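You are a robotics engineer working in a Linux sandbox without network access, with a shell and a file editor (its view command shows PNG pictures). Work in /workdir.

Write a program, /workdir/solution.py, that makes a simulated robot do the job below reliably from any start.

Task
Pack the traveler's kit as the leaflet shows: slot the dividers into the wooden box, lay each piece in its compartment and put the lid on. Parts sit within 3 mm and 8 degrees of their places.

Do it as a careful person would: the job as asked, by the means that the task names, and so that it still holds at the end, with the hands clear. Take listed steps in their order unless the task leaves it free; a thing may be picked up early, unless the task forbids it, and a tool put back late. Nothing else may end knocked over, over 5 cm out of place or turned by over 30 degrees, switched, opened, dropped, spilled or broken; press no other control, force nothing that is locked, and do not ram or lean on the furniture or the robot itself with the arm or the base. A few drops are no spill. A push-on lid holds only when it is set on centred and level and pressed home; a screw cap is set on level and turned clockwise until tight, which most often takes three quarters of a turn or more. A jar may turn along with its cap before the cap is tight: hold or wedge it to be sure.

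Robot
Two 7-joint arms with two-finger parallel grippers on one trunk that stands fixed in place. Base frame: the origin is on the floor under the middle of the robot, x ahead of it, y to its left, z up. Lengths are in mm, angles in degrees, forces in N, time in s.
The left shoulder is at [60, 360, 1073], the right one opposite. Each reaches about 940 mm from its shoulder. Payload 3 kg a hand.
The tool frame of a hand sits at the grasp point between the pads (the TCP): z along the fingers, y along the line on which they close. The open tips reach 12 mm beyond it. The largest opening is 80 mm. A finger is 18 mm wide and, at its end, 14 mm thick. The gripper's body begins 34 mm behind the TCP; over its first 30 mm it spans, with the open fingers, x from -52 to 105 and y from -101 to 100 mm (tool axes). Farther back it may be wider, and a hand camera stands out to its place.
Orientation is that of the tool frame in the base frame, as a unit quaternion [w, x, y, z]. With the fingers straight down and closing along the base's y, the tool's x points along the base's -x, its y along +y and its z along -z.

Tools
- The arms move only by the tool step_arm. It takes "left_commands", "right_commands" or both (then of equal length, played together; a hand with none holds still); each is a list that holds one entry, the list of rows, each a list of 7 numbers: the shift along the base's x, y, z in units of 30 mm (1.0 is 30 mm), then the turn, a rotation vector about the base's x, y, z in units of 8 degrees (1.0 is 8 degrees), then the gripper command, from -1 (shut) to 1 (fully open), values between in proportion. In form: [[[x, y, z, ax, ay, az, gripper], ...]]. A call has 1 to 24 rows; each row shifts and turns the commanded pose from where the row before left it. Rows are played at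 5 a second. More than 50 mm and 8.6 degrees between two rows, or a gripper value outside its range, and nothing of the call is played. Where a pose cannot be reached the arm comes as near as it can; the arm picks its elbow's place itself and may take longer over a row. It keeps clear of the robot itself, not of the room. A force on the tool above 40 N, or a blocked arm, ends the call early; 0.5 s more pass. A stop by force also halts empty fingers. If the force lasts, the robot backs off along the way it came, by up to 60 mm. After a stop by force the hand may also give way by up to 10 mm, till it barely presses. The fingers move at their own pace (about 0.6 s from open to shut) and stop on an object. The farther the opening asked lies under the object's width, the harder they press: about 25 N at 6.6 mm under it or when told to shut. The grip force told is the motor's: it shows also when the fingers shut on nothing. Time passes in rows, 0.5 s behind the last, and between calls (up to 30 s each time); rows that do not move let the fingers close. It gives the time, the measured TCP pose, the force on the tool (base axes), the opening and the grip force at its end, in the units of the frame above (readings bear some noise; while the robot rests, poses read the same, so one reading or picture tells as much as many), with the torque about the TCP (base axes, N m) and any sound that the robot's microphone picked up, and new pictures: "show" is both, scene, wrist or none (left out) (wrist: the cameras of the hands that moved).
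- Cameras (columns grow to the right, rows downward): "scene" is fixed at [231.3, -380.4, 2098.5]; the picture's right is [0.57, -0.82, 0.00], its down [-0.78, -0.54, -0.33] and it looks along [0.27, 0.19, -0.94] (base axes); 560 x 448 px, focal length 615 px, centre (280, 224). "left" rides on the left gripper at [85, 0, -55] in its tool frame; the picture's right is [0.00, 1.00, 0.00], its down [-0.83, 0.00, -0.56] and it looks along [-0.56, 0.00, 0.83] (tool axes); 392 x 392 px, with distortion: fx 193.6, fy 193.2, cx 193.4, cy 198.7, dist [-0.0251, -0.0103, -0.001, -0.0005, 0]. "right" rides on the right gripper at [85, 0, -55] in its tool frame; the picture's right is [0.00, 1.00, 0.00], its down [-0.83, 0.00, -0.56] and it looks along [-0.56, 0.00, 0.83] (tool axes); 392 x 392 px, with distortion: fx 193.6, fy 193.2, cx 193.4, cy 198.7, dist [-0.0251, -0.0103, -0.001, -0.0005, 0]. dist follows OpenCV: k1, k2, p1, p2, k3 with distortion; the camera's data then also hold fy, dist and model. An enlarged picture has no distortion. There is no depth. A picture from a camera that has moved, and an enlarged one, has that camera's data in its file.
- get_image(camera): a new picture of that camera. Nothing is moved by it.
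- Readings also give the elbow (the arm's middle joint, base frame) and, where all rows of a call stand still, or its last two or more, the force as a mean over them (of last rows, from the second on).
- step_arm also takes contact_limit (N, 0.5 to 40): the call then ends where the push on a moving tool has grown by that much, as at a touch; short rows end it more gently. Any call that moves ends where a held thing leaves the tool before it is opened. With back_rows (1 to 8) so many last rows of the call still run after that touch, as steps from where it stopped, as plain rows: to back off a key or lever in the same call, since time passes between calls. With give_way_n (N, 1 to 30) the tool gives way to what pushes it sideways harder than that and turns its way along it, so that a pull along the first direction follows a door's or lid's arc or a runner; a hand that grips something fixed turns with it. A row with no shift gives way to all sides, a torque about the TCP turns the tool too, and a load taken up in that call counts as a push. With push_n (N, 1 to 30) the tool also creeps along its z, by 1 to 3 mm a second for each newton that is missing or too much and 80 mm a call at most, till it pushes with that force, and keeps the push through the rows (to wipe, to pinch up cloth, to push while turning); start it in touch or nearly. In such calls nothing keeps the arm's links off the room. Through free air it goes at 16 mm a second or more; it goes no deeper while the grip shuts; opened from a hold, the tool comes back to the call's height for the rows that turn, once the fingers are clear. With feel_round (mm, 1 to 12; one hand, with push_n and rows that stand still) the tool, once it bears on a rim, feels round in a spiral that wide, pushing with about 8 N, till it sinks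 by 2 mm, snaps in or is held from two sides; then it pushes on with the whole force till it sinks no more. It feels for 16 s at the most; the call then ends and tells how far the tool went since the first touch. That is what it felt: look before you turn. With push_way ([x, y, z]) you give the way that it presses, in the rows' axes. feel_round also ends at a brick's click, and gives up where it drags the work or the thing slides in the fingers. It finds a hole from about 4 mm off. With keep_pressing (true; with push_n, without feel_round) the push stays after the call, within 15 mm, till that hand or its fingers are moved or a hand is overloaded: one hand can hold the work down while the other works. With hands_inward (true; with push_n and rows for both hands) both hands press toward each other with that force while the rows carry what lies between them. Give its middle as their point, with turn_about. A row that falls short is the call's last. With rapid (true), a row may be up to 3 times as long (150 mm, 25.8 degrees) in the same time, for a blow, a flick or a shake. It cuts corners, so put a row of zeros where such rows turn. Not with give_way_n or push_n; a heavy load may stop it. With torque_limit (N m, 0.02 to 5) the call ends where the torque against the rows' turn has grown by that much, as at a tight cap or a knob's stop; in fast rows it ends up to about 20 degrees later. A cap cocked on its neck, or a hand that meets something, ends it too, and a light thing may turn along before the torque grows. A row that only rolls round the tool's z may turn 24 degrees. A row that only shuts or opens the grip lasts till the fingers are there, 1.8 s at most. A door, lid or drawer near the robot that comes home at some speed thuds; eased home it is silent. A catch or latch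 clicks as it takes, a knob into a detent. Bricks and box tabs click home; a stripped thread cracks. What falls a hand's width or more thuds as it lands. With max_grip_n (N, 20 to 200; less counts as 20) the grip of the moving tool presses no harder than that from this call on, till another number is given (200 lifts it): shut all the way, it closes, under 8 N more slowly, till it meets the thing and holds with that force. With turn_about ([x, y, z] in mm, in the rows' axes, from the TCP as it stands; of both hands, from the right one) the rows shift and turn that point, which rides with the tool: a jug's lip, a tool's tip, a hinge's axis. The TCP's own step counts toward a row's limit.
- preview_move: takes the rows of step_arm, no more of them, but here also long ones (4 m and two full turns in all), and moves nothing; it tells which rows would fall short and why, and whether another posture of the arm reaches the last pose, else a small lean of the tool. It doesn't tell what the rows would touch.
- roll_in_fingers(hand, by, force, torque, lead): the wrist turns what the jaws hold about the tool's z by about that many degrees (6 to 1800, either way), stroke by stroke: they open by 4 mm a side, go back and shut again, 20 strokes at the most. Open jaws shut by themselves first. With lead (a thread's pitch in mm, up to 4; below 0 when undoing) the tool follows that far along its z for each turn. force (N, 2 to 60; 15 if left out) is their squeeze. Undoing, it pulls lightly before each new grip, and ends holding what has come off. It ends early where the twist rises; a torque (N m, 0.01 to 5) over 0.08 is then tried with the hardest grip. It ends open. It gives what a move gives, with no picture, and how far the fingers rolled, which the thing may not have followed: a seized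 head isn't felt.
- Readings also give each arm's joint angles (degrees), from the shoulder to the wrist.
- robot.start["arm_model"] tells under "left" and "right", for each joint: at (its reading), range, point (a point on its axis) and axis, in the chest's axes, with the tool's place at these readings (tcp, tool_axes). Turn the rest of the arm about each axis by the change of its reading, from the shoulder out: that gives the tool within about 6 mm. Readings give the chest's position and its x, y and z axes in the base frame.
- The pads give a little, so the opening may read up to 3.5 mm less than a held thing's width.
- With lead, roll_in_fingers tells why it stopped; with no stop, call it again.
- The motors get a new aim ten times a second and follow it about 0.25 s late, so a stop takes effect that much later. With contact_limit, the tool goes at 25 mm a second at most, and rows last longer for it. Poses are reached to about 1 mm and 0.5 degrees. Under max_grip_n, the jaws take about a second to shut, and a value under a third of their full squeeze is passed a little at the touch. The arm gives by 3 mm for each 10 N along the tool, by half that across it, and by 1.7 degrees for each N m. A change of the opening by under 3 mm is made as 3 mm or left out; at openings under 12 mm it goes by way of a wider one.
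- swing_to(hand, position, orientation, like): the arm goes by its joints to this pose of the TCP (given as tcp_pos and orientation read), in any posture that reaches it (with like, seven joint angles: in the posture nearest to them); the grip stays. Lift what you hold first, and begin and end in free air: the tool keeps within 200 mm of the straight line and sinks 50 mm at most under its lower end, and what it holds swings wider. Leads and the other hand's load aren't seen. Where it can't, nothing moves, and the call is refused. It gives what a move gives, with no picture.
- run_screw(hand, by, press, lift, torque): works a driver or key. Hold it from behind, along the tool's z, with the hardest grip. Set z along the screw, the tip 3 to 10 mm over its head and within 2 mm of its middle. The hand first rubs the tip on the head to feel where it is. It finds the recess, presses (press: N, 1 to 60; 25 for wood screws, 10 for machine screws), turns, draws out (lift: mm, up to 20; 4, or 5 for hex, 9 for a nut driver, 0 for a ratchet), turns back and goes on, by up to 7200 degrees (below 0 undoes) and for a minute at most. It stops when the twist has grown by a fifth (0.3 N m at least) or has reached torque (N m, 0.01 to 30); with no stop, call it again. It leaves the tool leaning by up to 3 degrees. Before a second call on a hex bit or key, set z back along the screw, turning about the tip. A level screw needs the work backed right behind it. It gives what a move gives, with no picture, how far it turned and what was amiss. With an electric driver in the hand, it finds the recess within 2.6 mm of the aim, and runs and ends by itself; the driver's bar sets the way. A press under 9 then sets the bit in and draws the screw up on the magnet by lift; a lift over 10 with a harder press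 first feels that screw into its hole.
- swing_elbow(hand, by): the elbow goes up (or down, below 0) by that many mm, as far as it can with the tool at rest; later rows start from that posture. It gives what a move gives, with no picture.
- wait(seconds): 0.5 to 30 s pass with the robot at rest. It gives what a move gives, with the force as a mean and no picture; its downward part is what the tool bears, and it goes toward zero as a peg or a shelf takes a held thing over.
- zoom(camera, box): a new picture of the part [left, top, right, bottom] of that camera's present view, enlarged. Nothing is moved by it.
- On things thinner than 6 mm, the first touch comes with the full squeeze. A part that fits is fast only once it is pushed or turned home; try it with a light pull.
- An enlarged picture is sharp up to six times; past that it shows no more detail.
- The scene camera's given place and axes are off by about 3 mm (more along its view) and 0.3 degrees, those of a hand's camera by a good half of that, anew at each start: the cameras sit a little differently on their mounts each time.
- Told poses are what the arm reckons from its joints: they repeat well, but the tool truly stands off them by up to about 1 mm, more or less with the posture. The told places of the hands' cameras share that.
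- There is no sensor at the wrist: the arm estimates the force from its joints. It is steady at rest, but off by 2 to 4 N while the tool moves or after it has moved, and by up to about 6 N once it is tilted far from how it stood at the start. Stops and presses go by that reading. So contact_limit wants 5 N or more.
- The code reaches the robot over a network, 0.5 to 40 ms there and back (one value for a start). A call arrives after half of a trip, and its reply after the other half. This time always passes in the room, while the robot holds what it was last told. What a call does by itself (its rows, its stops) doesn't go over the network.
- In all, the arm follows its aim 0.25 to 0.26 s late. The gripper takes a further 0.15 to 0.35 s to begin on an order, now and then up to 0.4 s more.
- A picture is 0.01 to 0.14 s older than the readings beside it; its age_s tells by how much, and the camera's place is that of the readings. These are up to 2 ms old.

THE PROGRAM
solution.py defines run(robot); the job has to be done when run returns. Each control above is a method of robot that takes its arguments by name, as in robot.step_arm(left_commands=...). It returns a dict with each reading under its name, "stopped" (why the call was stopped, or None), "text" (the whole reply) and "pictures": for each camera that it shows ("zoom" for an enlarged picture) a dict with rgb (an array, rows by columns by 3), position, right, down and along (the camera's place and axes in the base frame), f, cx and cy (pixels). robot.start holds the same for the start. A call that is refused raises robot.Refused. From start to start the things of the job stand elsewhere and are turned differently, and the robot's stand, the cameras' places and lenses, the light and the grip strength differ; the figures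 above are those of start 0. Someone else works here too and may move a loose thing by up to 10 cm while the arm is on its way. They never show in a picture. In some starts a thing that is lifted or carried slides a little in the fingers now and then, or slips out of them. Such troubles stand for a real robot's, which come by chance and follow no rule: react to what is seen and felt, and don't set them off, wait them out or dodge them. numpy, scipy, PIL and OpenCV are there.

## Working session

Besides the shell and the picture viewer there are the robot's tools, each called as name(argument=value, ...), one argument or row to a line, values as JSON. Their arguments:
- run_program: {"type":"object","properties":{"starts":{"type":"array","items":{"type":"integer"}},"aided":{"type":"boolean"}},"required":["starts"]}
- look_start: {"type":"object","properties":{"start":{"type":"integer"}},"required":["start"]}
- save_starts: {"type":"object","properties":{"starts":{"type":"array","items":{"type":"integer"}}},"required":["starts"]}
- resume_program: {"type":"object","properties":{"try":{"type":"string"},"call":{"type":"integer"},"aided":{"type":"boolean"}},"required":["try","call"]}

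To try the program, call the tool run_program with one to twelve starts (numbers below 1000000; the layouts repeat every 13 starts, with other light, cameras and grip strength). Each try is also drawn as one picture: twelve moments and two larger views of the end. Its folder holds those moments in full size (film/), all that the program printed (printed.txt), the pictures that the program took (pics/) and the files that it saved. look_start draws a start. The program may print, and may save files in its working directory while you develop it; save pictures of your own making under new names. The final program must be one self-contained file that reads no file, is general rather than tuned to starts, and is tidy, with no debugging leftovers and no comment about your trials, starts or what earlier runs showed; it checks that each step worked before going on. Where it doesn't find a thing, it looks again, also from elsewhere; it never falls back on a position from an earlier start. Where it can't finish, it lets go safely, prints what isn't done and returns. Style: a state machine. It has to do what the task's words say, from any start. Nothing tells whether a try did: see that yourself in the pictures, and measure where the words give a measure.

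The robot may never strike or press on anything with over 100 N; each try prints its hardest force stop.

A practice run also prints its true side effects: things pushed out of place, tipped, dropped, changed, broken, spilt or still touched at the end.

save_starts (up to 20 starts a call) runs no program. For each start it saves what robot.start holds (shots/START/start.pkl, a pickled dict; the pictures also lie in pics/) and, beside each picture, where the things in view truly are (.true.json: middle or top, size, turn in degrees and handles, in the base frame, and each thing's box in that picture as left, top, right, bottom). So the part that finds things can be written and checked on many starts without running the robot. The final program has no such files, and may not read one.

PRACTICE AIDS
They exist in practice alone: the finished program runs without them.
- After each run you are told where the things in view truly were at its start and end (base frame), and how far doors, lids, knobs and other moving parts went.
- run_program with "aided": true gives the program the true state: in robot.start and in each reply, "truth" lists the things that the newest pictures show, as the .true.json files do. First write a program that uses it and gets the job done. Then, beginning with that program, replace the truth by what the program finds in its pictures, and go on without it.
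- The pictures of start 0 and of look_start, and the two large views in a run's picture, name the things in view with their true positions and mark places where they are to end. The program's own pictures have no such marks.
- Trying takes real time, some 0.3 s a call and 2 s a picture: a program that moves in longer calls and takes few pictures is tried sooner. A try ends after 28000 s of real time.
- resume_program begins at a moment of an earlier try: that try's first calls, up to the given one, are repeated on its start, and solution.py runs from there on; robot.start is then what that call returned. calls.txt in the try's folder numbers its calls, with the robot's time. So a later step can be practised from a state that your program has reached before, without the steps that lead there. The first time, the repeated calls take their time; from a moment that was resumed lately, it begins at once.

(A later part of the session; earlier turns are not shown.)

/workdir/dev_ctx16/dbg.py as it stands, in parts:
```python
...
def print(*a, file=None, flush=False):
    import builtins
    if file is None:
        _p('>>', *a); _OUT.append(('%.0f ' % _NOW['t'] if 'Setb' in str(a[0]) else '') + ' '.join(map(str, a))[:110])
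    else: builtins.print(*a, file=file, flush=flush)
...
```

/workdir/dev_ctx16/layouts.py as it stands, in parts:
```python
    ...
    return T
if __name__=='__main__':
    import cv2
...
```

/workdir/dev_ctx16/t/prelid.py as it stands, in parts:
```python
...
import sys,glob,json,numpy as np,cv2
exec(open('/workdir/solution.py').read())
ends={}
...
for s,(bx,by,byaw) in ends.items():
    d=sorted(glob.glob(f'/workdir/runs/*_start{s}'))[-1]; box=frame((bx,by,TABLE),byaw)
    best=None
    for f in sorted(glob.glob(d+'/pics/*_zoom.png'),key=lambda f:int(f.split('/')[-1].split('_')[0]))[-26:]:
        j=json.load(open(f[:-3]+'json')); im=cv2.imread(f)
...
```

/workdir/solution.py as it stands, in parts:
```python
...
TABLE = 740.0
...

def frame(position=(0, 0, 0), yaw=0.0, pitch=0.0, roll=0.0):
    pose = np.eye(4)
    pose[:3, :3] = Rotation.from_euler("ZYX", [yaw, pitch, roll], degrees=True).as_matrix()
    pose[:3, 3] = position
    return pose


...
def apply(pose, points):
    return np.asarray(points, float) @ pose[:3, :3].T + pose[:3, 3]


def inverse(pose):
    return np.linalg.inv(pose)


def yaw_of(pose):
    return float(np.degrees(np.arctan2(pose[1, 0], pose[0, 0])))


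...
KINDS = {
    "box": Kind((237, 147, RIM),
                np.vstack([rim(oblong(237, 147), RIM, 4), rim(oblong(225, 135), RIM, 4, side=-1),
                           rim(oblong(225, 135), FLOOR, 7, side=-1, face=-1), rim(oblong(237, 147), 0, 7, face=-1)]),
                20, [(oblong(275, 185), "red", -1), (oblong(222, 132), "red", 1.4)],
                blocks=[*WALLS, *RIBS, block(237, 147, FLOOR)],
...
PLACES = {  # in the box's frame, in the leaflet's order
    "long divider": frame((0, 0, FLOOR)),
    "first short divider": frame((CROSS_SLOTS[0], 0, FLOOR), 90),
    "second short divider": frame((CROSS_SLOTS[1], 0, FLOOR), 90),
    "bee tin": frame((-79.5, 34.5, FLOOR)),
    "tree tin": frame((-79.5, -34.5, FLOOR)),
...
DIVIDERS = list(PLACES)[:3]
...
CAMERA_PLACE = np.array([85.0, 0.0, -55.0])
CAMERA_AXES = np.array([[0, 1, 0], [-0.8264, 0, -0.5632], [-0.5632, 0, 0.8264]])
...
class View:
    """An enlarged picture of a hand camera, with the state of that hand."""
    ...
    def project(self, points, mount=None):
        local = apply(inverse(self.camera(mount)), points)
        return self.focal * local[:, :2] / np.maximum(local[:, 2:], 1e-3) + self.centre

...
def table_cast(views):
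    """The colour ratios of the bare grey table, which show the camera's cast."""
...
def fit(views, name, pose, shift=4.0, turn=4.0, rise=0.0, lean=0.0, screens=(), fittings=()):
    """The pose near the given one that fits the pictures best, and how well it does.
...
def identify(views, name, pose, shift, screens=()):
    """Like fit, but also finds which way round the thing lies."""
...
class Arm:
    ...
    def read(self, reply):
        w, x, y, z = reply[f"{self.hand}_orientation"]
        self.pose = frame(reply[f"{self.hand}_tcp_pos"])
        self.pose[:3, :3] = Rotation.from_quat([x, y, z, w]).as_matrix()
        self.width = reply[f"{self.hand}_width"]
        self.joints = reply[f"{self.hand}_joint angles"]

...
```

View /workdir/view/ends.png

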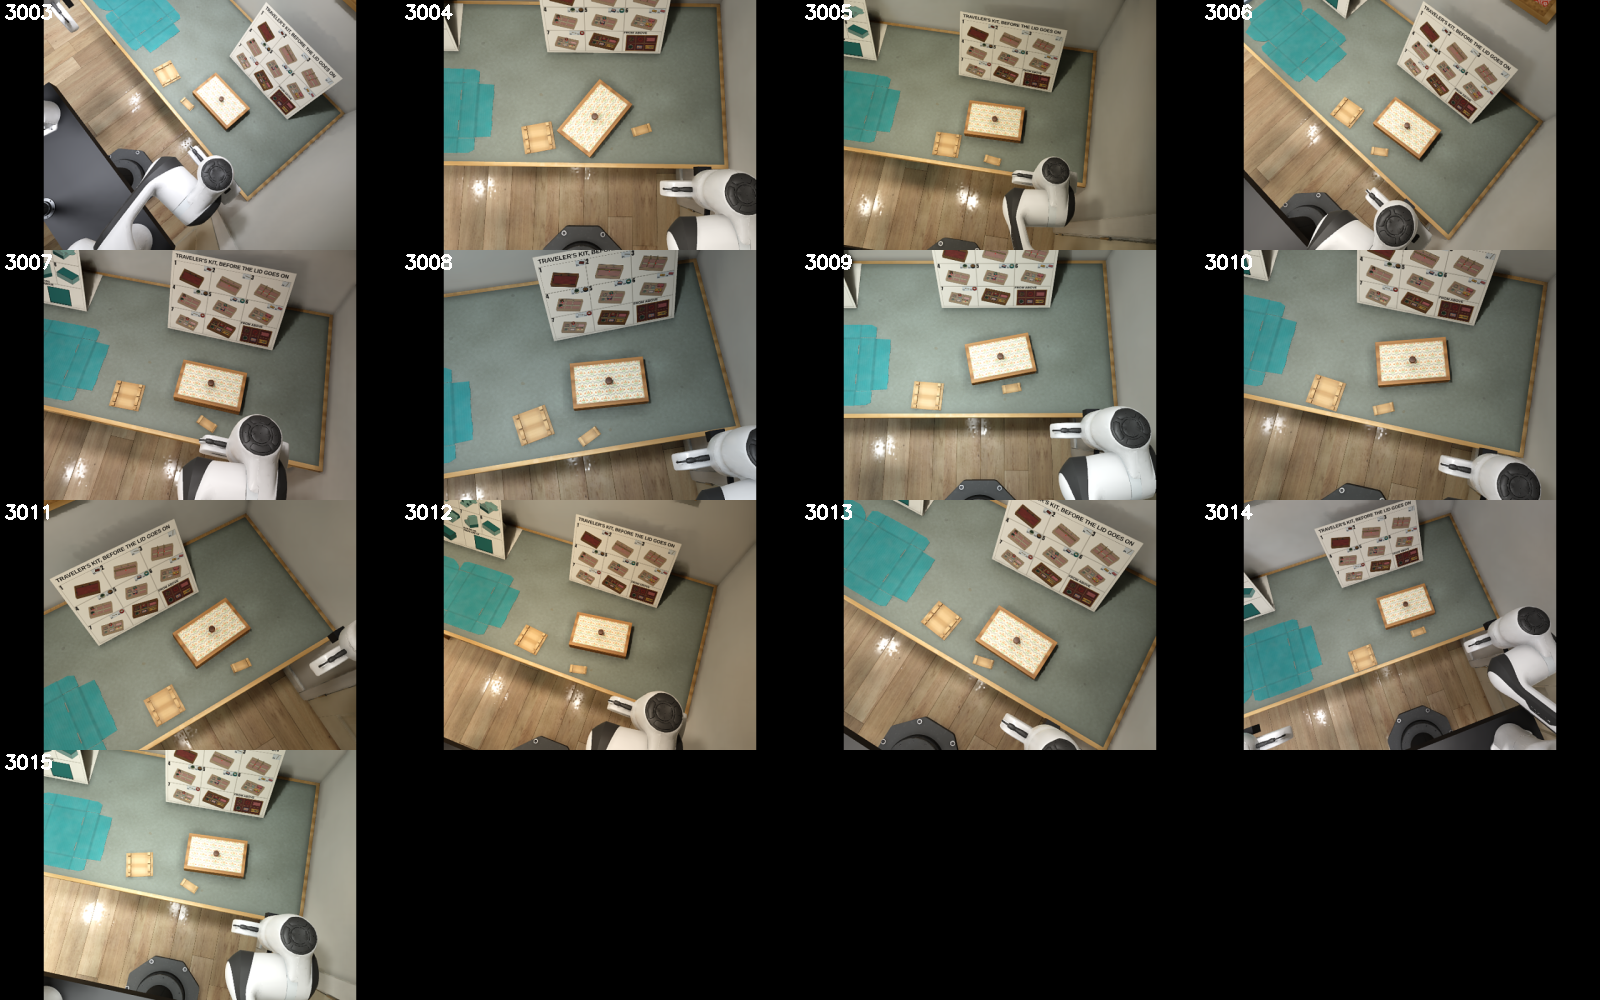

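```bash
cd /workdir && sed -n 143,298p solution.py; sed -n 335,382p solution.py; sed -n 582,600p solution.py; sed -n 770,856p solution.py; sed -n 1584,1603p solution.py; sed -n 1901,1917p solution.py; sed -n 2291,2407p solution.py
```

```text
class Kind:
    """What a thing looks like.

    patches: (outline, colour, weight) in the plane at the height face; each is painted over those before.
    turn: the turn after which the patches repeat, 0 for a round thing.
    marks: lines of points across a detail that tells one end from the other.
    golden: whether it glints, so that its edges are told by their yellow alone.
    """
    size: tuple
    edges: np.ndarray
    face: float
    patches: list
    turn: float = 180.0
    round: bool = False
    blocks: list = None
    marks: list = ()
    golden: bool = False

    def __post_init__(self):
        self.blocks = self.blocks or [block(*self.size)]

    def outline(self, margin=0.0):
        length, width = self.size[0] + 2 * margin, self.size[1] + 2 * margin
        return disc(length) if self.round else oblong(length, width)


def flat_piece(size, colour, edges=(), patches=(), marks=()):
    outline = oblong(*size[:2])
    return Kind(size, np.vstack([prism(outline, size[2], 1.5), *edges]), size[2],
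                [(oblong(size[0] + 18, size[1] + 18), colour, -1), (outline, colour, 1), *patches], marks=marks)


def tape(colour):
    edges = np.vstack([prism(disc(35.2), 15, 1.2), rim(disc(25), 15, 1.2, side=-1)])
    patches = [(disc(52), colour, -1), (disc(35), colour, 1.2), (disc(22), colour, -0.4)]
    return Kind((35, 35, 15), edges, 15, patches, turn=0, round=True)


SEAL = np.interp(np.arange(360), np.arange(0, 360, 6), [  # a wax seal's radius, degree by degree
    174, 174, 173, 170, 168, 166, 165, 164, 164, 164, 164, 164, 163, 162, 161, 161, 161, 162, 163, 166,
    168, 170, 171, 171, 169, 167, 163, 160, 157, 155, 156, 162, 170, 177, 179, 174, 169, 166, 164, 164,
    164, 164, 165, 166, 167, 168, 167, 167, 165, 163, 160, 158, 157, 157, 158, 161, 164, 168, 171, 173,
], period=360) / 10


def tin(colour):
    seal = heading(np.arange(0, 360, 6))[:, :2] * SEAL[::6, None]
    edges = np.vstack([prism(disc(39.7), 12.5, 1.5), rim(seal, 14, 0.8)])
    return Kind((40, 40, 16), edges, 14, [(disc(50), colour, -1.3), (disc(32), colour, 1)], turn=0, round=True)


def divider(length, notches=()):
    patches = [(oblong(length + 14, 20), "wood", -1), (oblong(length, 5), "wood", 1)]
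    return Kind((length, 3, 22), prism(oblong(length, 3), 22, 1.5), 22, patches,
                marks=[grid(span(x - 5, x + 5, 0.4), [0], [22]) for x in notches])


def key():
    bow = disc(1) * [15.4, 18] + [30.1, 0]
    hole = disc(1)[::-1] * [9.2, 12.2] + [30.1, 0]
    shaft, bit = rim(oblong(49, 3.9, -13.4), 2.2, 1.2), rim(oblong(6.8, 5.8, -31.1, -4.9), 4, 1)
    edges = np.vstack([shaft[shaft[:, 6] < 0.5], bit[bit[:, 7] < 0.5], rim(bow, 2.2, 1), rim(hole, 2.2, 1)])
    patches = [(oblong(92, 30), "wood", -1), (oblong(76, 5), "wood", 1), (bow, "wood", 1), (hole, "wood", -1)]
    return Kind((76, 18, 4.5), edges, 2.2, patches, turn=360, golden=True,
                blocks=[block(76, 5, 4.5), block(16, 19, 4, 30.1), block(8, 7, 4.5, -31, -5)])


FLOOR, RIB_TOP, RIM, LIP = 5.0, 26.0, 40.0, 6.0
CROSS_SLOTS = (-45.0, 24.0)
WALLS = [block(237, 6, RIM, 0, 70.5), block(237, 6, RIM, 0, -70.5),
         block(6, 147, RIM, 115.5), block(6, 147, RIM, -115.5)]
RIBS = [block(12, 5, RIB_TOP, x, y) for x in CROSS_SLOTS for y in (-65, 65)]
RIBS += [block(5, 12, RIB_TOP, x) for x in (-110, 110)]
KNOB, KNOB_TOP = 22.0, 32.0

KINDS = {
    "box": Kind((237, 147, RIM),
                np.vstack([rim(oblong(237, 147), RIM, 4), rim(oblong(225, 135), RIM, 4, side=-1),
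                           rim(oblong(225, 135), FLOOR, 7, side=-1, face=-1), rim(oblong(237, 147), 0, 7, face=-1)]),
                20, [(oblong(275, 185), "red", -1), (oblong(222, 132), "red", 1.4)],
                blocks=[*WALLS, *RIBS, block(237, 147, FLOOR)],
                marks=[grid(span(x - 8, x + 8, 0.5), [y], [RIB_TOP]) for x in CROSS_SLOTS for y in (-64.5, 64.5)]),
    "lid": Kind((237, 147, 11), np.vstack([rim(oblong(237, 147), 11, 4), rim(oblong(214, 124), 11, 4)]),
                11, [(oblong(262, 172), "wood", -0.5), (oblong(237, 147), "wood", 1), (oblong(214, 124), "wood", -0.5),
                     (oblong(214, 124), "white", 0.5)],
                blocks=[block(237, 147, 11), block(KNOB, KNOB, KNOB_TOP)]),
    "divider rest": Kind((110, 100, 12),
                         np.vstack([rim(oblong(110, 100), 4, 3), rim(oblong(12, 100, -40), 12, 3),
                                    rim(oblong(12, 100, 40), 12, 3)]),
                         8, [(oblong(140, 130), "wood", -1), (oblong(110, 100), "wood", 1.2)],
                         blocks=[block(110, 100, 4), block(12, 100, 12, -40), block(12, 100, 12, 40)]),
    "key rest": Kind((70, 32, 11),
                     np.vstack([rim(oblong(70, 32), 3, 2), rim(oblong(8, 31, -27), 11, 2),
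                                rim(oblong(8, 31, 27), 11, 2)]),
                     7, [(oblong(92, 52), "wood", -1), (oblong(70, 32), "wood", 1)],
                     blocks=[block(70, 32, 3), block(8, 32, 11, -27), block(8, 32, 11, 27)]),
    "long divider": divider(224, CROSS_SLOTS),
    "first short divider": divider(134),
    "second short divider": divider(134),
    "bee tin": tin("wood"),
    "tree tin": tin("green"),
    "teal tape": tape("teal"),
    "stamp box": flat_piece((46, 33, 15.7), "blue", [rim(oblong(19.1, 25.1, x), 16, 2) for x in (-10.6, 10.6)],
                            [(oblong(39, 24), "blue", -0.3)]),
    "pink tickets": flat_piece((63.6, 31.6, 16), "pink", marks=[grid([x], span(-8, 8, 0.4), [16]) for x in (-24, -23)]),
    "manila tags": flat_piece((70, 35, 14.7), "yellow", marks=[grid([-27], span(-7, 7, 0.4), [15])]),
    "red tape": tape("red"),
    "key": key(),
}

PLACES = {  # in the box's frame, in the leaflet's order
    "long divider": frame((0, 0, FLOOR)),
    "first short divider": frame((CROSS_SLOTS[0], 0, FLOOR), 90),
    "second short divider": frame((CROSS_SLOTS[1], 0, FLOOR), 90),
    "bee tin": frame((-79.5, 34.5, FLOOR)),
    "tree tin": frame((-79.5, -34.5, FLOOR)),
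    "teal tape": frame((-10.5, 34.5, FLOOR)),
    "stamp box": frame((-10.5, -34.5, FLOOR)),
    "pink tickets": frame((69, 34.5, FLOOR)),
    "manila tags": frame((69, -34.5, FLOOR)),
    "red tape": frame((-10.5, 34.5, FLOOR + 15)),
    "key": frame((69, -34.5, FLOOR + 14.7)),
    "lid": frame((0, 0, RIM - LIP)),
}
DIVIDERS = list(PLACES)[:3]
PIECES = list(PLACES)[3:-1]
NOTCHES = {name: [(x, 17) for x in CROSS_SLOTS] if name == "long divider" else [(0, 5)] for name in DIVIDERS}
LIES_ON = {"red tape": "teal tape", "key": "manila tags"}


def lies_flat(pose):
    """Whether a divider at this pose lies or leans on a face rather than standing on its edge."""
    return abs(pose[2, 1]) > 0.5


def spine(pose):
    """The frame in a divider's middle that follows its slope but not its roll."""
    return frame(apply(pose, (0, 0, 11)), yaw_of(pose), -np.degrees(np.arcsin(pose[2, 0])))


def upper_face(pose):
    """The middle of a flat divider's upper face, in its own frame and with z pointing out of it."""
    return frame((0, 1.5 * np.sign(pose[2, 1]), 11), roll=-90 * np.sign(pose[2, 1]))

# ----------------------------------------------------------------------------------- seeing

CAMERA_PLACE = np.array([85.0, 0.0, -55.0])
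CAMERA_AXES = np.array([[0, 1, 0], [-0.8264, 0, -0.5632], [-0.5632, 0, 0.8264]])
GAMMA = 1.5
GLARE = 5.5  # the log brightness at which colours are lost
HUES = {  # hue, its tolerance, least and greatest saturation, in log colour ratios
    "red": (-5, 13, 0.58, 9), "pink": (24, 24, 0.2, 0.72), "wood": (-50, 26, 0.17, 9),
    "yellow": (-74, 17, 0.2, 9), "green": (-148, 20, 0.13, 9), "teal": (180, 17, 0.3, 9),
    "blue": (122, 28, 0.16, 9),
}

class View:
    """An enlarged picture of a hand camera, with the state of that hand."""

    def __init__(self, picture, tool, opening, mount, cast):
        self.tool, self.mount, self.cast = tool, mount, cast
        self.screens = [(tool, hand_blocks(opening))]
        self.told = frame(apply(tool, CAMERA_PLACE))  # from the tool's reading, so that camera and fingers agree
        self.told[:3, :3] = np.transpose([picture[axis] for axis in ("right", "down", "along")])
        self.focal, self.centre = picture["f"], np.array([picture["cx"], picture["cy"]]) - 0.5
        light = np.log(cv2.GaussianBlur(picture["rgb"].astype(np.float32), (0, 0), 0.7) + 12)
        self.tones = np.dstack([light.mean(2), light[..., 0] - light[..., 1], light[..., 2] - light[..., 1]])
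        self.size = np.array(self.tones.shape[1::-1])

    def camera(self, mount=None):
        """The camera's pose, corrected by how it truly sits on its mount."""
        seat = self.tool @ frame(CAMERA_PLACE)
        return seat @ (self.mount if mount is None else mount) @ inverse(seat) @ self.told

    def project(self, points, mount=None):
        local = apply(inverse(self.camera(mount)), points)
        return self.focal * local[:, :2] / np.maximum(local[:, 2:], 1e-3) + self.centre

    def shows(self, points, screens=()):
        """Which points lie in the picture, clear of the hand and of the (pose, blocks) screens."""
        pixels = self.project(points)
        seen = ((pixels > 3) & (pixels < self.size - 4)).all(1)
        for pose, blocks in [*self.screens, *screens]:
            seen[seen] = ~blocked(self.camera()[:3, 3], points[seen], pose, blocks)
        return seen

    def sample(self, pixels, image=None):
        image = self.tones if image is None else image
        count = pixels.size // 2
        rows = np.resize(np.clip(pixels, -9, 9999).astype(np.float32), (count // 1000 + 1, 1000, 2))
        values = cv2.remap(image, rows, None, cv2.INTER_LINEAR, borderMode=cv2.BORDER_REPLICATE)
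        return values.reshape(-1, *image.shape[2:])[:count].reshape(pixels.shape[:-1] + image.shape[2:])

    def colour(self, name, tones):
        """For each of these tones, how much it is of that colour, from 0 to 1."""
        chroma = tones[..., 1:] - self.cast
        saturation = np.linalg.norm(chroma, axis=-1)
        if name in HUES:
            hue, tolerance, least, most = HUES[name]
            off = np.abs(wrap(np.degrees(np.arctan2(chroma[..., 1], chroma[..., 0])) - hue))
            return soft_step(tolerance - off, 5) * soft_step(np.minimum(saturation - least, most - saturation), 0.06)
        grey = np.median(tones[saturation <= max(0.12, saturation.min()), 0])
        return soft_step(0.2 - saturation, 0.05) * soft_step(tones[..., 0] - grey - 0.25, 0.1)

def fit(views, name, pose, shift=4.0, turn=4.0, rise=0.0, lean=0.0, screens=(), fittings=()):
    """The pose near the given one that fits the pictures best, and how well it does.

    shift and lean may be pairs: along and across the thing, and lengthwise and sideways.
    """
    edges, own = box_model(fittings) if name == "box" else (KINDS[name].edges, [])
    ranges = np.array([*np.broadcast_to(shift, 2), rise, turn, *np.broadcast_to(lean, 2)], float)
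    middle = upper_face(pose) if lies_flat(pose) else frame((0, 0, KINDS[name].face))

    def place(_, values):
        change = np.zeros(6)
        change[ranges > 0] = values
        return pose @ middle @ frame(change[:3], *change[3:]) @ inverse(middle), None

    values, quality = align(views, edges, place, ranges[ranges > 0], lambda at: [(at, own), *screens],
                            KINDS[name].golden)
    return place(None, values)[0], quality


def end_sign(views, name, pose, screens=()):
    """Above 0 if the pictures show the thing lying this way round, below 0 if the other way, else 0."""
    def evidence(at):
        if name == "stamp box":  # the stamp at +x is the bluer one
            lines = [grid(span(5, 16, 1), span(-9, 9, 1), [16])]
            measure = lambda tones: tones[:, 2].mean() + 0.5 * tones[:, 1].mean()
        else:
            lines = KINDS[name].marks
            measure = lambda tones: np.abs(tones[4:] - 2 * tones[2:-2] + tones[:-4]).mean()
        values = [measure(view.sample(view.project(apply(at, line)))) for view in views for line in lines
                  if view.shows(apply(at, line), screens).all()]
        return np.mean(values) if values else np.nan
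    return float(np.nan_to_num(evidence(pose) - evidence(pose @ frame(yaw=180))))


def seal_turn(view, pose):
    """By how much a tin's seal is turned from this pose, told by the lobes of its wax."""
    rays = heading(np.arange(360))[:, None] * np.arange(18.8, 14, -0.1)[:, None] + (0, 0, 13.7)
    tones = view.sample(view.project(apply(pose, rays.reshape(-1, 3)))).reshape(360, -1, 3)
    saturation = np.linalg.norm(tones[..., 1:] - view.cast, axis=-1)
    wax = np.maximum.accumulate(saturation > np.percentile(saturation, [15, 85]).mean(), axis=1)
    likeness = np.fft.rfft(wax.sum(1)) * np.fft.rfft(SEAL).conj()
    likeness[:3] = 0  # size, centring and slant say nothing about the turn
    return float(np.fft.irfft(likeness).argmax())


def seal_relief(view, pose, radius):
    """The lines pressed into a tin's seal, as seen from straight above and nearly free of the lighting."""
    steps = span(-radius, radius, 0.2)
    tones = view.sample(view.project(apply(pose, grid(steps, steps, [15])))).reshape(len(steps), -1, 3)
    slope = np.sqrt((cv2.Sobel(tones, -1, 1, 0) ** 2 + cv2.Sobel(tones, -1, 0, 1) ** 2).sum(-1))
    slope /= slope + cv2.GaussianBlur(slope, (0, 0), 4) + 1e-6
    return cv2.GaussianBlur(slope, (0, 0), 1) - cv2.GaussianBlur(slope, (0, 0), 3)


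def seal_moved(first, second, held):
    """Whether a tin, held at that pose in the tool frame, has turned or slid between two views."""
    now, turns = seal_relief(second, second.tool @ held, 15), np.arange(-12, 13)
    before = [seal_relief(first, first.tool @ held @ frame(yaw=turn), 9) for turn in turns]
    matches = np.array([cv2.matchTemplate(now, relief, cv2.TM_CCOEFF_NORMED) for relief in before])
    turn, *cell = np.unravel_index(matches.argmax(), matches.shape)
    return abs(turns[turn]) > 3 or np.linalg.norm(np.subtract(cell, matches.shape[1] // 2)) * 0.2 > 2


def identify(views, name, pose, shift, screens=()):
    """Like fit, but also finds which way round the thing lies."""
    if "tin" in name:
        for _ in range(2):
            pose, _ = fit(views, name, pose, shift, 0, screens=screens)
            pose = pose @ frame(yaw=seal_turn(views[0], pose))
        return fit(views, name, pose, 2, 0, screens=screens)
    if name == "key":
        tries = [fit(views, name, pose @ frame(yaw=yaw), shift, 8, screens=screens) for yaw in (0, 180)]
        return fit(views, name, best_of(tries, views, name, screens)[0], 3, 2, screens=screens)
    pose, quality = fit(views, name, pose, shift, 8 if KINDS[name].turn else 0, screens=screens)
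    return pose @ frame(yaw=180 * (end_sign(views, name, pose, screens) < 0)), quality


def calibrate(views, name, pose):
    """From pictures of one thing with the hand turned differently: its pose and how the camera truly sits."""
    def place(_, values):
        return pose @ frame((*values[:2], 0), values[2]), frame(values[3:6], *values[6:])

    own = WALLS if name == "box" else []
    values, quality = align(views, KINDS[name].edges, place, [5, 5, 2, 7, 7, 7, 0.5, 0.5, 0.5], lambda at: [(at, own)])
    return *place(None, values), quality


# --------------------------------------------------------------------------------- planning

SHOULDERS = {"left": np.array([60.0, 360.0, 1073.0]), "right": np.array([60.0, -360.0, 1073.0])}
UPPER_ARM, FOREARM, ELBOW_CRANK = 326.5, 392.5, 12.1
WRIST_OFFSET, HAND_LENGTH = 88.0, 207.0
WRIST_MIDDLE, WRIST_RANGE = {"left": 45.0, "right": -45.0}, 164.0
FINGERS_DOWN = np.diag([-1.0, 1.0, -1.0])
TIP, PAD = 12.0, 5.0
HOOK = 6.0  # how deep a fingertip dips into a tape's hole
WALL_GAP = 20.0  # between the table and the wall on its right
EASY_LEAN = 18.0  # close in, a stronger lean straightens the wrist, which then rolls freely

HOLDS = {  # how far the fingertips reach down from a thing's top, and how far over its place it is let go
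    "bee tin": (9, 10), "tree tin": (9, 10), "teal tape": (7, 6), "red tape": (8, 1),
    "stamp box": (6, 9), "pink tickets": (6, 9), "manila tags": (6, 12), "key": (7, 5),
    **{name: (11, 0) for name in DIVIDERS},
}


    def look(self, points=None, margin=0.15):
        """A picture enlarged so that the points just fit in, or the whole view."""
        low, side = np.zeros(2), PICTURE
        if points is not None:
            local = (apply(inverse(self.pose), points) - CAMERA_PLACE) @ CAMERA_AXES.T
            pixels = self.lens["f"] * local[:, :2] / np.maximum(local[:, 2:], 1) + [self.lens["cx"], self.lens["cy"]]
            pixels = pixels.clip(0, PICTURE)
            side = int(np.clip(np.ptp(pixels, axis=0).max() * (1 + 2 * margin), PICTURE / 6, PICTURE))
            low = ((pixels.min(0) + pixels.max(0) - side) / 2).clip(0, PICTURE - side)
        return self.zoom(*low, side)

    def zoom(self, left, top, side):
        if not self.at_rest:  # a picture is a little older than the readings beside it
            self.heed(self.robot.wait(seconds=0.5))
            self.at_rest = True
        box = [int(left), int(top), int(left) + side, int(top) + side]
        picture = self.robot.zoom(camera=self.hand, box=box)["pictures"]["zoom"]
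        return View(picture, self.pose, self.width, self.mount, self.cast)


    def sight_packed(self, name, height, aside=0.0):
        """How a packed thing lies off its place, as seen from so high over it and so far to its near side."""
        spots = apply(self.world.place(name), grid([0], [-aside, aside], [0]))
        self.arm.travel(aloft(self.arm.aim))
        self.arm.opening = 80
        self.arm.travel(self.vantage(min(spots, key=lambda spot: np.linalg.norm(spot - SHOULDERS["right"])), height))
        box = self.check_box()
        if name in PIECES:  # the walls right round it tell its place best
            view = self.arm.look(apply(box @ frame((*PLACES[name][:2, 3], RIM)), at_height(oblong(96, 80), 0)), 0.05)
            closer, quality = fit([view], "box", box, 2, 0, fittings=DIVIDERS)
            box = closer if quality > SEEN else box
        pose, quality = self.pinpoint(name, box @ PLACES[name])
        if quality < SEEN - 0.1:
            self.not_done(name)
            raise Setback(f"the {name} is not in its place")
        return inverse(box @ PLACES[name]) @ pose

    def verify_divider(self):
        """Looks at a divider from the side, where one that stands too high also seems to be beside its slots."""
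        name = self.name
        if sideways(name, self.sight_packed(name, 170, 60)) > 2.5:
            self.not_done(name)
            raise Setback(f"the {name} is not down in its slots")
        self.passed.add(self.unchecked.pop(0))
        return self.choose

    def verify_piece(self):
        """Measures how a packed piece lies, and has it set right if it is off."""
        name, off = self.name, self.sight_packed(self.name, 140)
        error = max(np.linalg.norm(off[:2, 3]) / 3, abs(yaw_of(off)) / 8 * ("tape" not in name))
        place, retake = self.world.place(name), name in LIES_ON
        self.world.poses[name], self.move = place @ off, None
        if error > (1 if self.corrections[name] > 2 else 0.7 if name in self.passed else 0.6):
            self.corrections[name] += 1
            if self.corrections[name] > MOST_ATTEMPTS / 2:
                return self.finish
            stubborn = "tin" in name and self.corrections[name] > 1  # a tin may follow the fingers' turn only in part
            turn = yaw_of(off) * (1 if "tape" in name else -1 if stubborn else 0)
            goals = between(place @ frame(yaw=turn), place @ off, 3)[:2]  # all the way, or else half of it
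            self.move = self.world.packing(name) if retake else self.world.dragging(name, goals)
        if self.move and retake:
            self.not_done(name)
        elif self.move:
            self.unchecked += self.on_top(name)
            return self.drag
        elif error > 1:
            raise Setback(f"the {name} can't be reached in its compartment")
        else:
            self.passed.add(self.unchecked.pop(0))
        return self.choose

    def fit_lid(self):
        """Lowers the lid onto the box till it is felt to be home."""
        arm = self.arm
        for _ in range(3):
            arm.travel(self.world.peephole(arm.hand, self.tool_for(self.place_of_held(), 35), self.held), 20)
            self.held = self.sight_held(self.held)[1]
            self.check_box(12, 5)
            place = self.place_of_held()
            arm.move(self.tool_for(place, 16), 15)
            arm.move(self.tool_for(place, 11), 15)
            if arm.touch(self.tool_for(place, -4), 9, 3) - 4 < 2:
                self.let_go(self.move.opening)
                self.world.poses["lid"] = place
                return self.verify_lid
            arm.move(self.tool_for(place, 20), 5)
        raise Setback("the lid did not go home")

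    def verify_lid(self):
        """Sees whether the lid lies level on the box; if not, it is taken up again."""
        arm, place = self.arm, self.world.poses["lid"]
        arm.rise(30, 10)
        arm.opening = 80
        arm.travel(self.vantage(place[:3, 3], 190, 0))
        pose, quality = fit([arm.look(corners_of("lid", place), 0.1)], "lid", place, 6, 3, 7, 3)
        off = inverse(place) @ pose
        if quality < SEEN:
            raise Setback("the lid is not on the box")
        self.world.poses["lid"] = pose
        if off[2, 3] < 3 and lean_of(off) < 1.5:
            self.todo.remove("lid")
        return self.choose

    def seek_lid(self):
        """Looks for a lid that has come down on the box or beside it; the box itself may then be hidden."""
        last = self.world.poses["lid"]
        self.arm.opening = 80
        if self.find_stray("lid", last):
            return self.choose
        self.world.poses["lid"] = laid_on(TABLE, last)
        return self.survey

    def put_back(self):
        self.set_down()
        return self.survey

    def recover(self):
        """Gets clear after a setback, and finds out whether the fingers still hold their thing."""
        arm, name = self.arm, self.name
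        self.setbacks[name] += 1
        excess = sum(self.setbacks.values()) - MOST_SETBACKS
        if excess > 0:
            return self.finish if excess < 3 else None
        if self.held is not None and arm.grip(0, 3) < 1:
            self.let_go(self.move.opening)
            if name in PIECES and np.linalg.norm((self.world.poses[name] - self.world.place(name))[:2, 3]) < 25:
                self.done_with(name)
                return self.choose
        if self.held is None:
            arm.grip(max(arm.width + 8, arm.opening) if arm.opening < 1 else arm.opening)
        arm.move(aloft(arm.aim), 10)
        if self.held is None:
            return self.survey
        return self.survey if self.deliver == self.level else self.put_back

    def finish(self):
        """Frees the hand and takes it out of the way."""
        if self.held is not None:
            self.set_down()
        self.park()
        return None


def run(robot):
    packer = Packer(robot)
    state = packer.begin
    while state:
        try:
            state = state()
        except (Setback, robot.Refused) as setback:
            print(f"Setback: {setback}.")
            state = packer.recover
    if packer.todo or packer.unchecked:
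        print("Not done:", ", ".join(packer.unchecked + packer.todo))
```

```bash
cd /workdir && cat > dev/t/hidden.py <<'EOF'
# measure each piece against the box in the last close-up of it in an unaided run
import sys,glob,json,numpy as np,cv2
from multiprocessing import Pool
exec(open('/workdir/solution.py').read())
SH={'bee tin':'bee','tree tin':'tree','teal tape':'teal','stamp box':'stamp','pink tickets':'pink','manila tags':'manila','red tape':'red'}
def load(f):
    j=json.load(open(f[:-3]+'json')); j['rgb']=cv2.imread(f)[...,::-1].copy()
    R=np.array([j[k] for k in('right','down','along')]); T=np.eye(4)
    M=R.T@CAMERA_AXES; u,_,vt=np.linalg.svd(M); T[:3,:3]=u@vt; T[:3,3]=np.array(j['position'])-T[:3,:3]@CAMERA_PLACE
    return j,T
def one(l):
    w=l.split(); s=w[0]; d={}
    for x in w[1:]: d[x.split(':')[0]]=[float(v) for v in x.split(':')[1].split(',')]
    bx,by,byaw=d['box']; box=frame((bx,by,TABLE),byaw)
    run=sorted(glob.glob(f'/workdir/runs/*_start{s}'))[-1]
    fs=sorted(glob.glob(run+'/pics/*_zoom.png'),key=lambda f:int(f.split('/')[-1].split('_')[0]))
    cast=table_cast([View(*load(f),80,np.eye(4),np.zeros(2)) for f in fs[:3]])
    meta=[json.load(open(f[:-3]+'json')) for f in fs]; out=[]
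    for name,sh in SH.items():
        res=None
        for i in range(len(fs)-1,max(len(fs)-110,2),-1):
            m=meta[i]
            if np.linalg.norm(np.subtract(m['position'],meta[i-2]['position']))>0.5: continue
            v=View(*load(fs[i]),80,np.eye(4),cast)
            c=v.project(apply(box@PLACES[name],np.array([[0,0,15.]])))[0]
            dist=np.linalg.norm(v.told[:3,3]-(box@PLACES[name])[:3,3]); fov=v.size[0]/v.focal*dist
            if np.linalg.norm(c-v.size/2)>0.15*v.size[0] or fov>125 or dist>260: continue
            grp=[View(*load(fs[k]),80,np.eye(4),cast) for k in range(i-3,i) if np.linalg.norm(np.subtract(m['position'],meta[k]['position']))<0.5]
            b,q=fit(grp[:2],'box',box,7,3,rise=4,fittings=DIVIDERS)
            p,q2=identify([v],name,b@PLACES[name],5,[(b,KINDS['box'].blocks)])
            if q<0.3 or q2<0.3: continue
            o=inverse(b@PLACES[name])@p; res=(o[0,3],o[1,3],0 if 'tape' in name else yaw_of(o),i-len(fs)); break
        t=''
        if sh in d and res:
            o=inverse(box@PLACES[name])@frame((*d[sh][:2],0),d[sh][3]); t=f'(true {o[0,3]:.1f},{o[1,3]:.1f})'
        out.append(f"{'*' if sh not in d else ''}{sh} "+(f'{res[0]:.1f},{res[1]:.1f}={np.hypot(*res[:2]):.1f}/{res[2]:.0f}{t}' if res else 'none'))
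    return s+' '+' | '.join(out)
if __name__=='__main__':
    L=[l for f in sys.argv[1:] for l in open(f) if l.strip()]
    with Pool(4) as p:
        for r in p.imap(one,L): print(r,flush=True)
EOF
OMP_NUM_THREADS=1 timeout 550 python3 dev/t/hidden.py dev/t/end073.txt dev/t/end074.txt
```

```text
3003 bee -0.6,0.2=0.6/-1(true 0.7,0.3) | *tree 0.3,0.8=0.9/0 | teal 0.1,-0.7=0.7/0(true 0.7,-1.1) | stamp 0.7,0.1=0.7/0(true 0.3,-0.2) | *pink 0.4,-0.1=0.4/-0 | *manila none | *red -0.4,0.5=0.6/0
3004 bee 1.8,0.5=1.9/0(true 2.6,0.6) | *tree 0.8,-0.4=0.9/-1 | *teal 0.7,0.1=0.7/0 | stamp -0.4,0.1=0.4/0(true -0.8,0.3) | *pink 0.7,-1.2=1.4/1 | manila none | red 0.7,0.2=0.8/0(true 1.2,0.1)
3005 bee 0.3,-0.3=0.5/0(true 0.1,-0.1) | *tree 0.4,0.4=0.6/-0 | teal -0.3,-0.0=0.3/0(true 0.1,0.7) | stamp 0.2,0.4=0.5/0(true -0.1,0.7) | pink 0.4,-0.0=0.4/-0(true 0.6,0.3) | manila none | red -0.4,0.0=0.4/0(true -0.9,-0.3)
3006 *bee 0.3,-0.4=0.5/-1 | tree 1.4,-0.3=1.4/1(true 1.8,-1.2) | teal 0.5,-0.5=0.7/0(true -0.1,0.3) | stamp 0.4,0.7=0.8/0(true 1.1,0.1) | pink 0.3,0.2=0.4/-0(true -0.4,-0.2) | manila none | red 0.4,-0.5=0.7/0(true -0.2,-0.7)
3007 bee 0.3,-1.6=1.6/0(true 0.9,-1.9) | *tree -1.1,0.0=1.1/-0 | *teal 0.4,0.1=0.4/0 | *stamp -0.2,0.3=0.3/0 | pink -0.1,0.1=0.2/0(true -0.6,0.7) | *manila none | *red 0.4,0.1=0.4/0
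3008 bee -0.5,-1.5=1.6/0(true -0.4,-0.6) | *tree -0.3,-0.0=0.3/1 | teal 0.3,-0.1=0.3/0(true -0.3,-0.0) | stamp -0.3,1.1=1.1/0(true -0.8,1.9) | pink -0.1,0.4=0.4/0(true -0.8,1.1) | manila none | red 0.4,0.0=0.4/0(true 0.6,1.0)
3009 *bee 0.4,0.4=0.5/-2 | *tree 0.1,0.9=0.9/0 | teal -0.7,-0.1=0.7/0(true 0.1,1.1) | stamp -1.1,0.2=1.1/-0(true -1.3,0.1) | pink 0.5,0.8=0.9/0(true 0.0,1.0) | *manila none | red -0.8,-0.0=0.8/0(true -1.1,0.3)
3010 *bee 0.2,-0.3=0.4/1 | tree 0.2,0.4=0.5/0(true 0.0,0.2) | teal 0.1,0.0=0.1/0(true 0.8,-1.2) | stamp 0.3,0.2=0.4/0(true -0.3,-0.9) | pink 0.9,-0.1=0.9/1(true 0.7,-1.4) | manila none | red 0.0,0.1=0.1/0(true -0.1,-0.9)
3011 bee -0.6,-0.8=1.0/0(true -0.4,-1.0) | tree 0.7,-0.6=0.9/-0(true 0.4,-0.4) | teal 0.2,0.1=0.2/0(true -1.1,-1.1) | stamp -0.3,0.1=0.3/0(true -1.1,0.5) | pink -0.2,-0.7=0.7/0(true -0.2,-1.5) | manila none | red 0.3,0.1=0.4/0(true 0.0,-0.2)
3012 *bee 0.5,1.0=1.1/-1 | *tree -1.0,0.0=1.0/-0 | teal 0.0,-1.1=1.1/0(true -0.5,-0.9) | stamp 0.7,0.6=0.9/0(true 1.3,0.4) | pink none | manila 1.6,0.3=1.6/0(true 1.4,0.7) | red 0.1,-1.1=1.1/0(true 0.5,-1.0)
3013 bee -0.2,0.1=0.3/-1(true 0.6,0.4) | *tree 0.2,-1.0=1.0/0 | teal -1.0,-0.7=1.3/0(true -0.3,-1.0) | stamp -0.3,0.2=0.3/0(true -0.7,-0.1) | pink -0.5,-0.1=0.5/-0(true -0.7,-0.9) | manila none | *red -1.1,-0.8=1.3/0
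3014 bee -0.5,0.3=0.5/1(true 0.2,0.8) | *tree -0.5,-0.4=0.6/-0 | *teal -0.1,0.2=0.3/0 | *stamp 0.2,0.3=0.4/-0 | pink none | manila none | red 0.5,-0.1=0.5/0(true 0.3,0.2)
3015 bee 0.4,-1.0=1.1/-0(true 1.1,-1.4) | tree -1.1,-0.1=1.1/-1(true -0.4,-0.4) | teal 0.1,-0.1=0.1/0(true 0.3,0.1) | stamp 0.7,-0.2=0.7/0(true 0.7,-0.0) | pink -0.4,-0.5=0.6/-0(true -1.1,-0.0) | manila none | *red 0.1,-0.0=0.1/0
```

```bash
cd /workdir && sed -e "s/^SH=.*/SH={'manila tags':'manila'}/" -e "s/fov>125/fov>165/" dev/t/hidden.py > dev/t/hidden2.py && OMP_NUM_THREADS=1 timeout 550 python3 dev/t/hidden2.py dev/t/end073.txt dev/t/end074.txt; md5sum solution.py runs/074_start3015/solution.py runs/073_start3003/solution.py; grep -c "open(" solution.py; grep -il "stop" runs/073_*/calls.txt runs/074_*/calls.txt | head -3; head -5 runs/074_start3011/calls.txt
```

```text
3003 *manila 0.4,0.5=0.6/0
3004 manila 0.7,0.9=1.1/1(true 0.3,1.1)
3005 manila -0.1,0.6=0.6/0(true -0.6,0.3)
3006 manila 0.1,0.7=0.7/1(true 0.8,0.5)
3007 *manila 0.0,0.5=0.5/0
3008 manila 0.6,1.5=1.6/0(true -0.2,1.1)
3009 *manila -0.6,0.5=0.8/-0
3010 manila 0.4,0.5=0.6/0(true -0.4,-1.1)
3011 manila 0.6,0.3=0.7/-0(true -0.2,0.1)
3012 manila 1.6,0.3=1.6/0(true 1.4,0.7)
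3013 manila -0.8,0.4=0.9/-0(true -1.0,-1.0)
3014 manila 0.2,0.4=0.5/0(true 0.2,0.9)
3015 manila 0.4,0.1=0.4/0(true 0.3,0.8)
3613ce112c2d6cff58f521f0d19a63c2  solution.py
3613ce112c2d6cff58f521f0d19a63c2  runs/074_start3015/solution.py
3613ce112c2d6cff58f521f0d19a63c2  runs/073_start3003/solution.py
0
1 1.3 s step_arm
2 4.2 s step_arm
3 5.1 s swing_to
4 6.3 s step_arm
5 7.4 s swing_to
```

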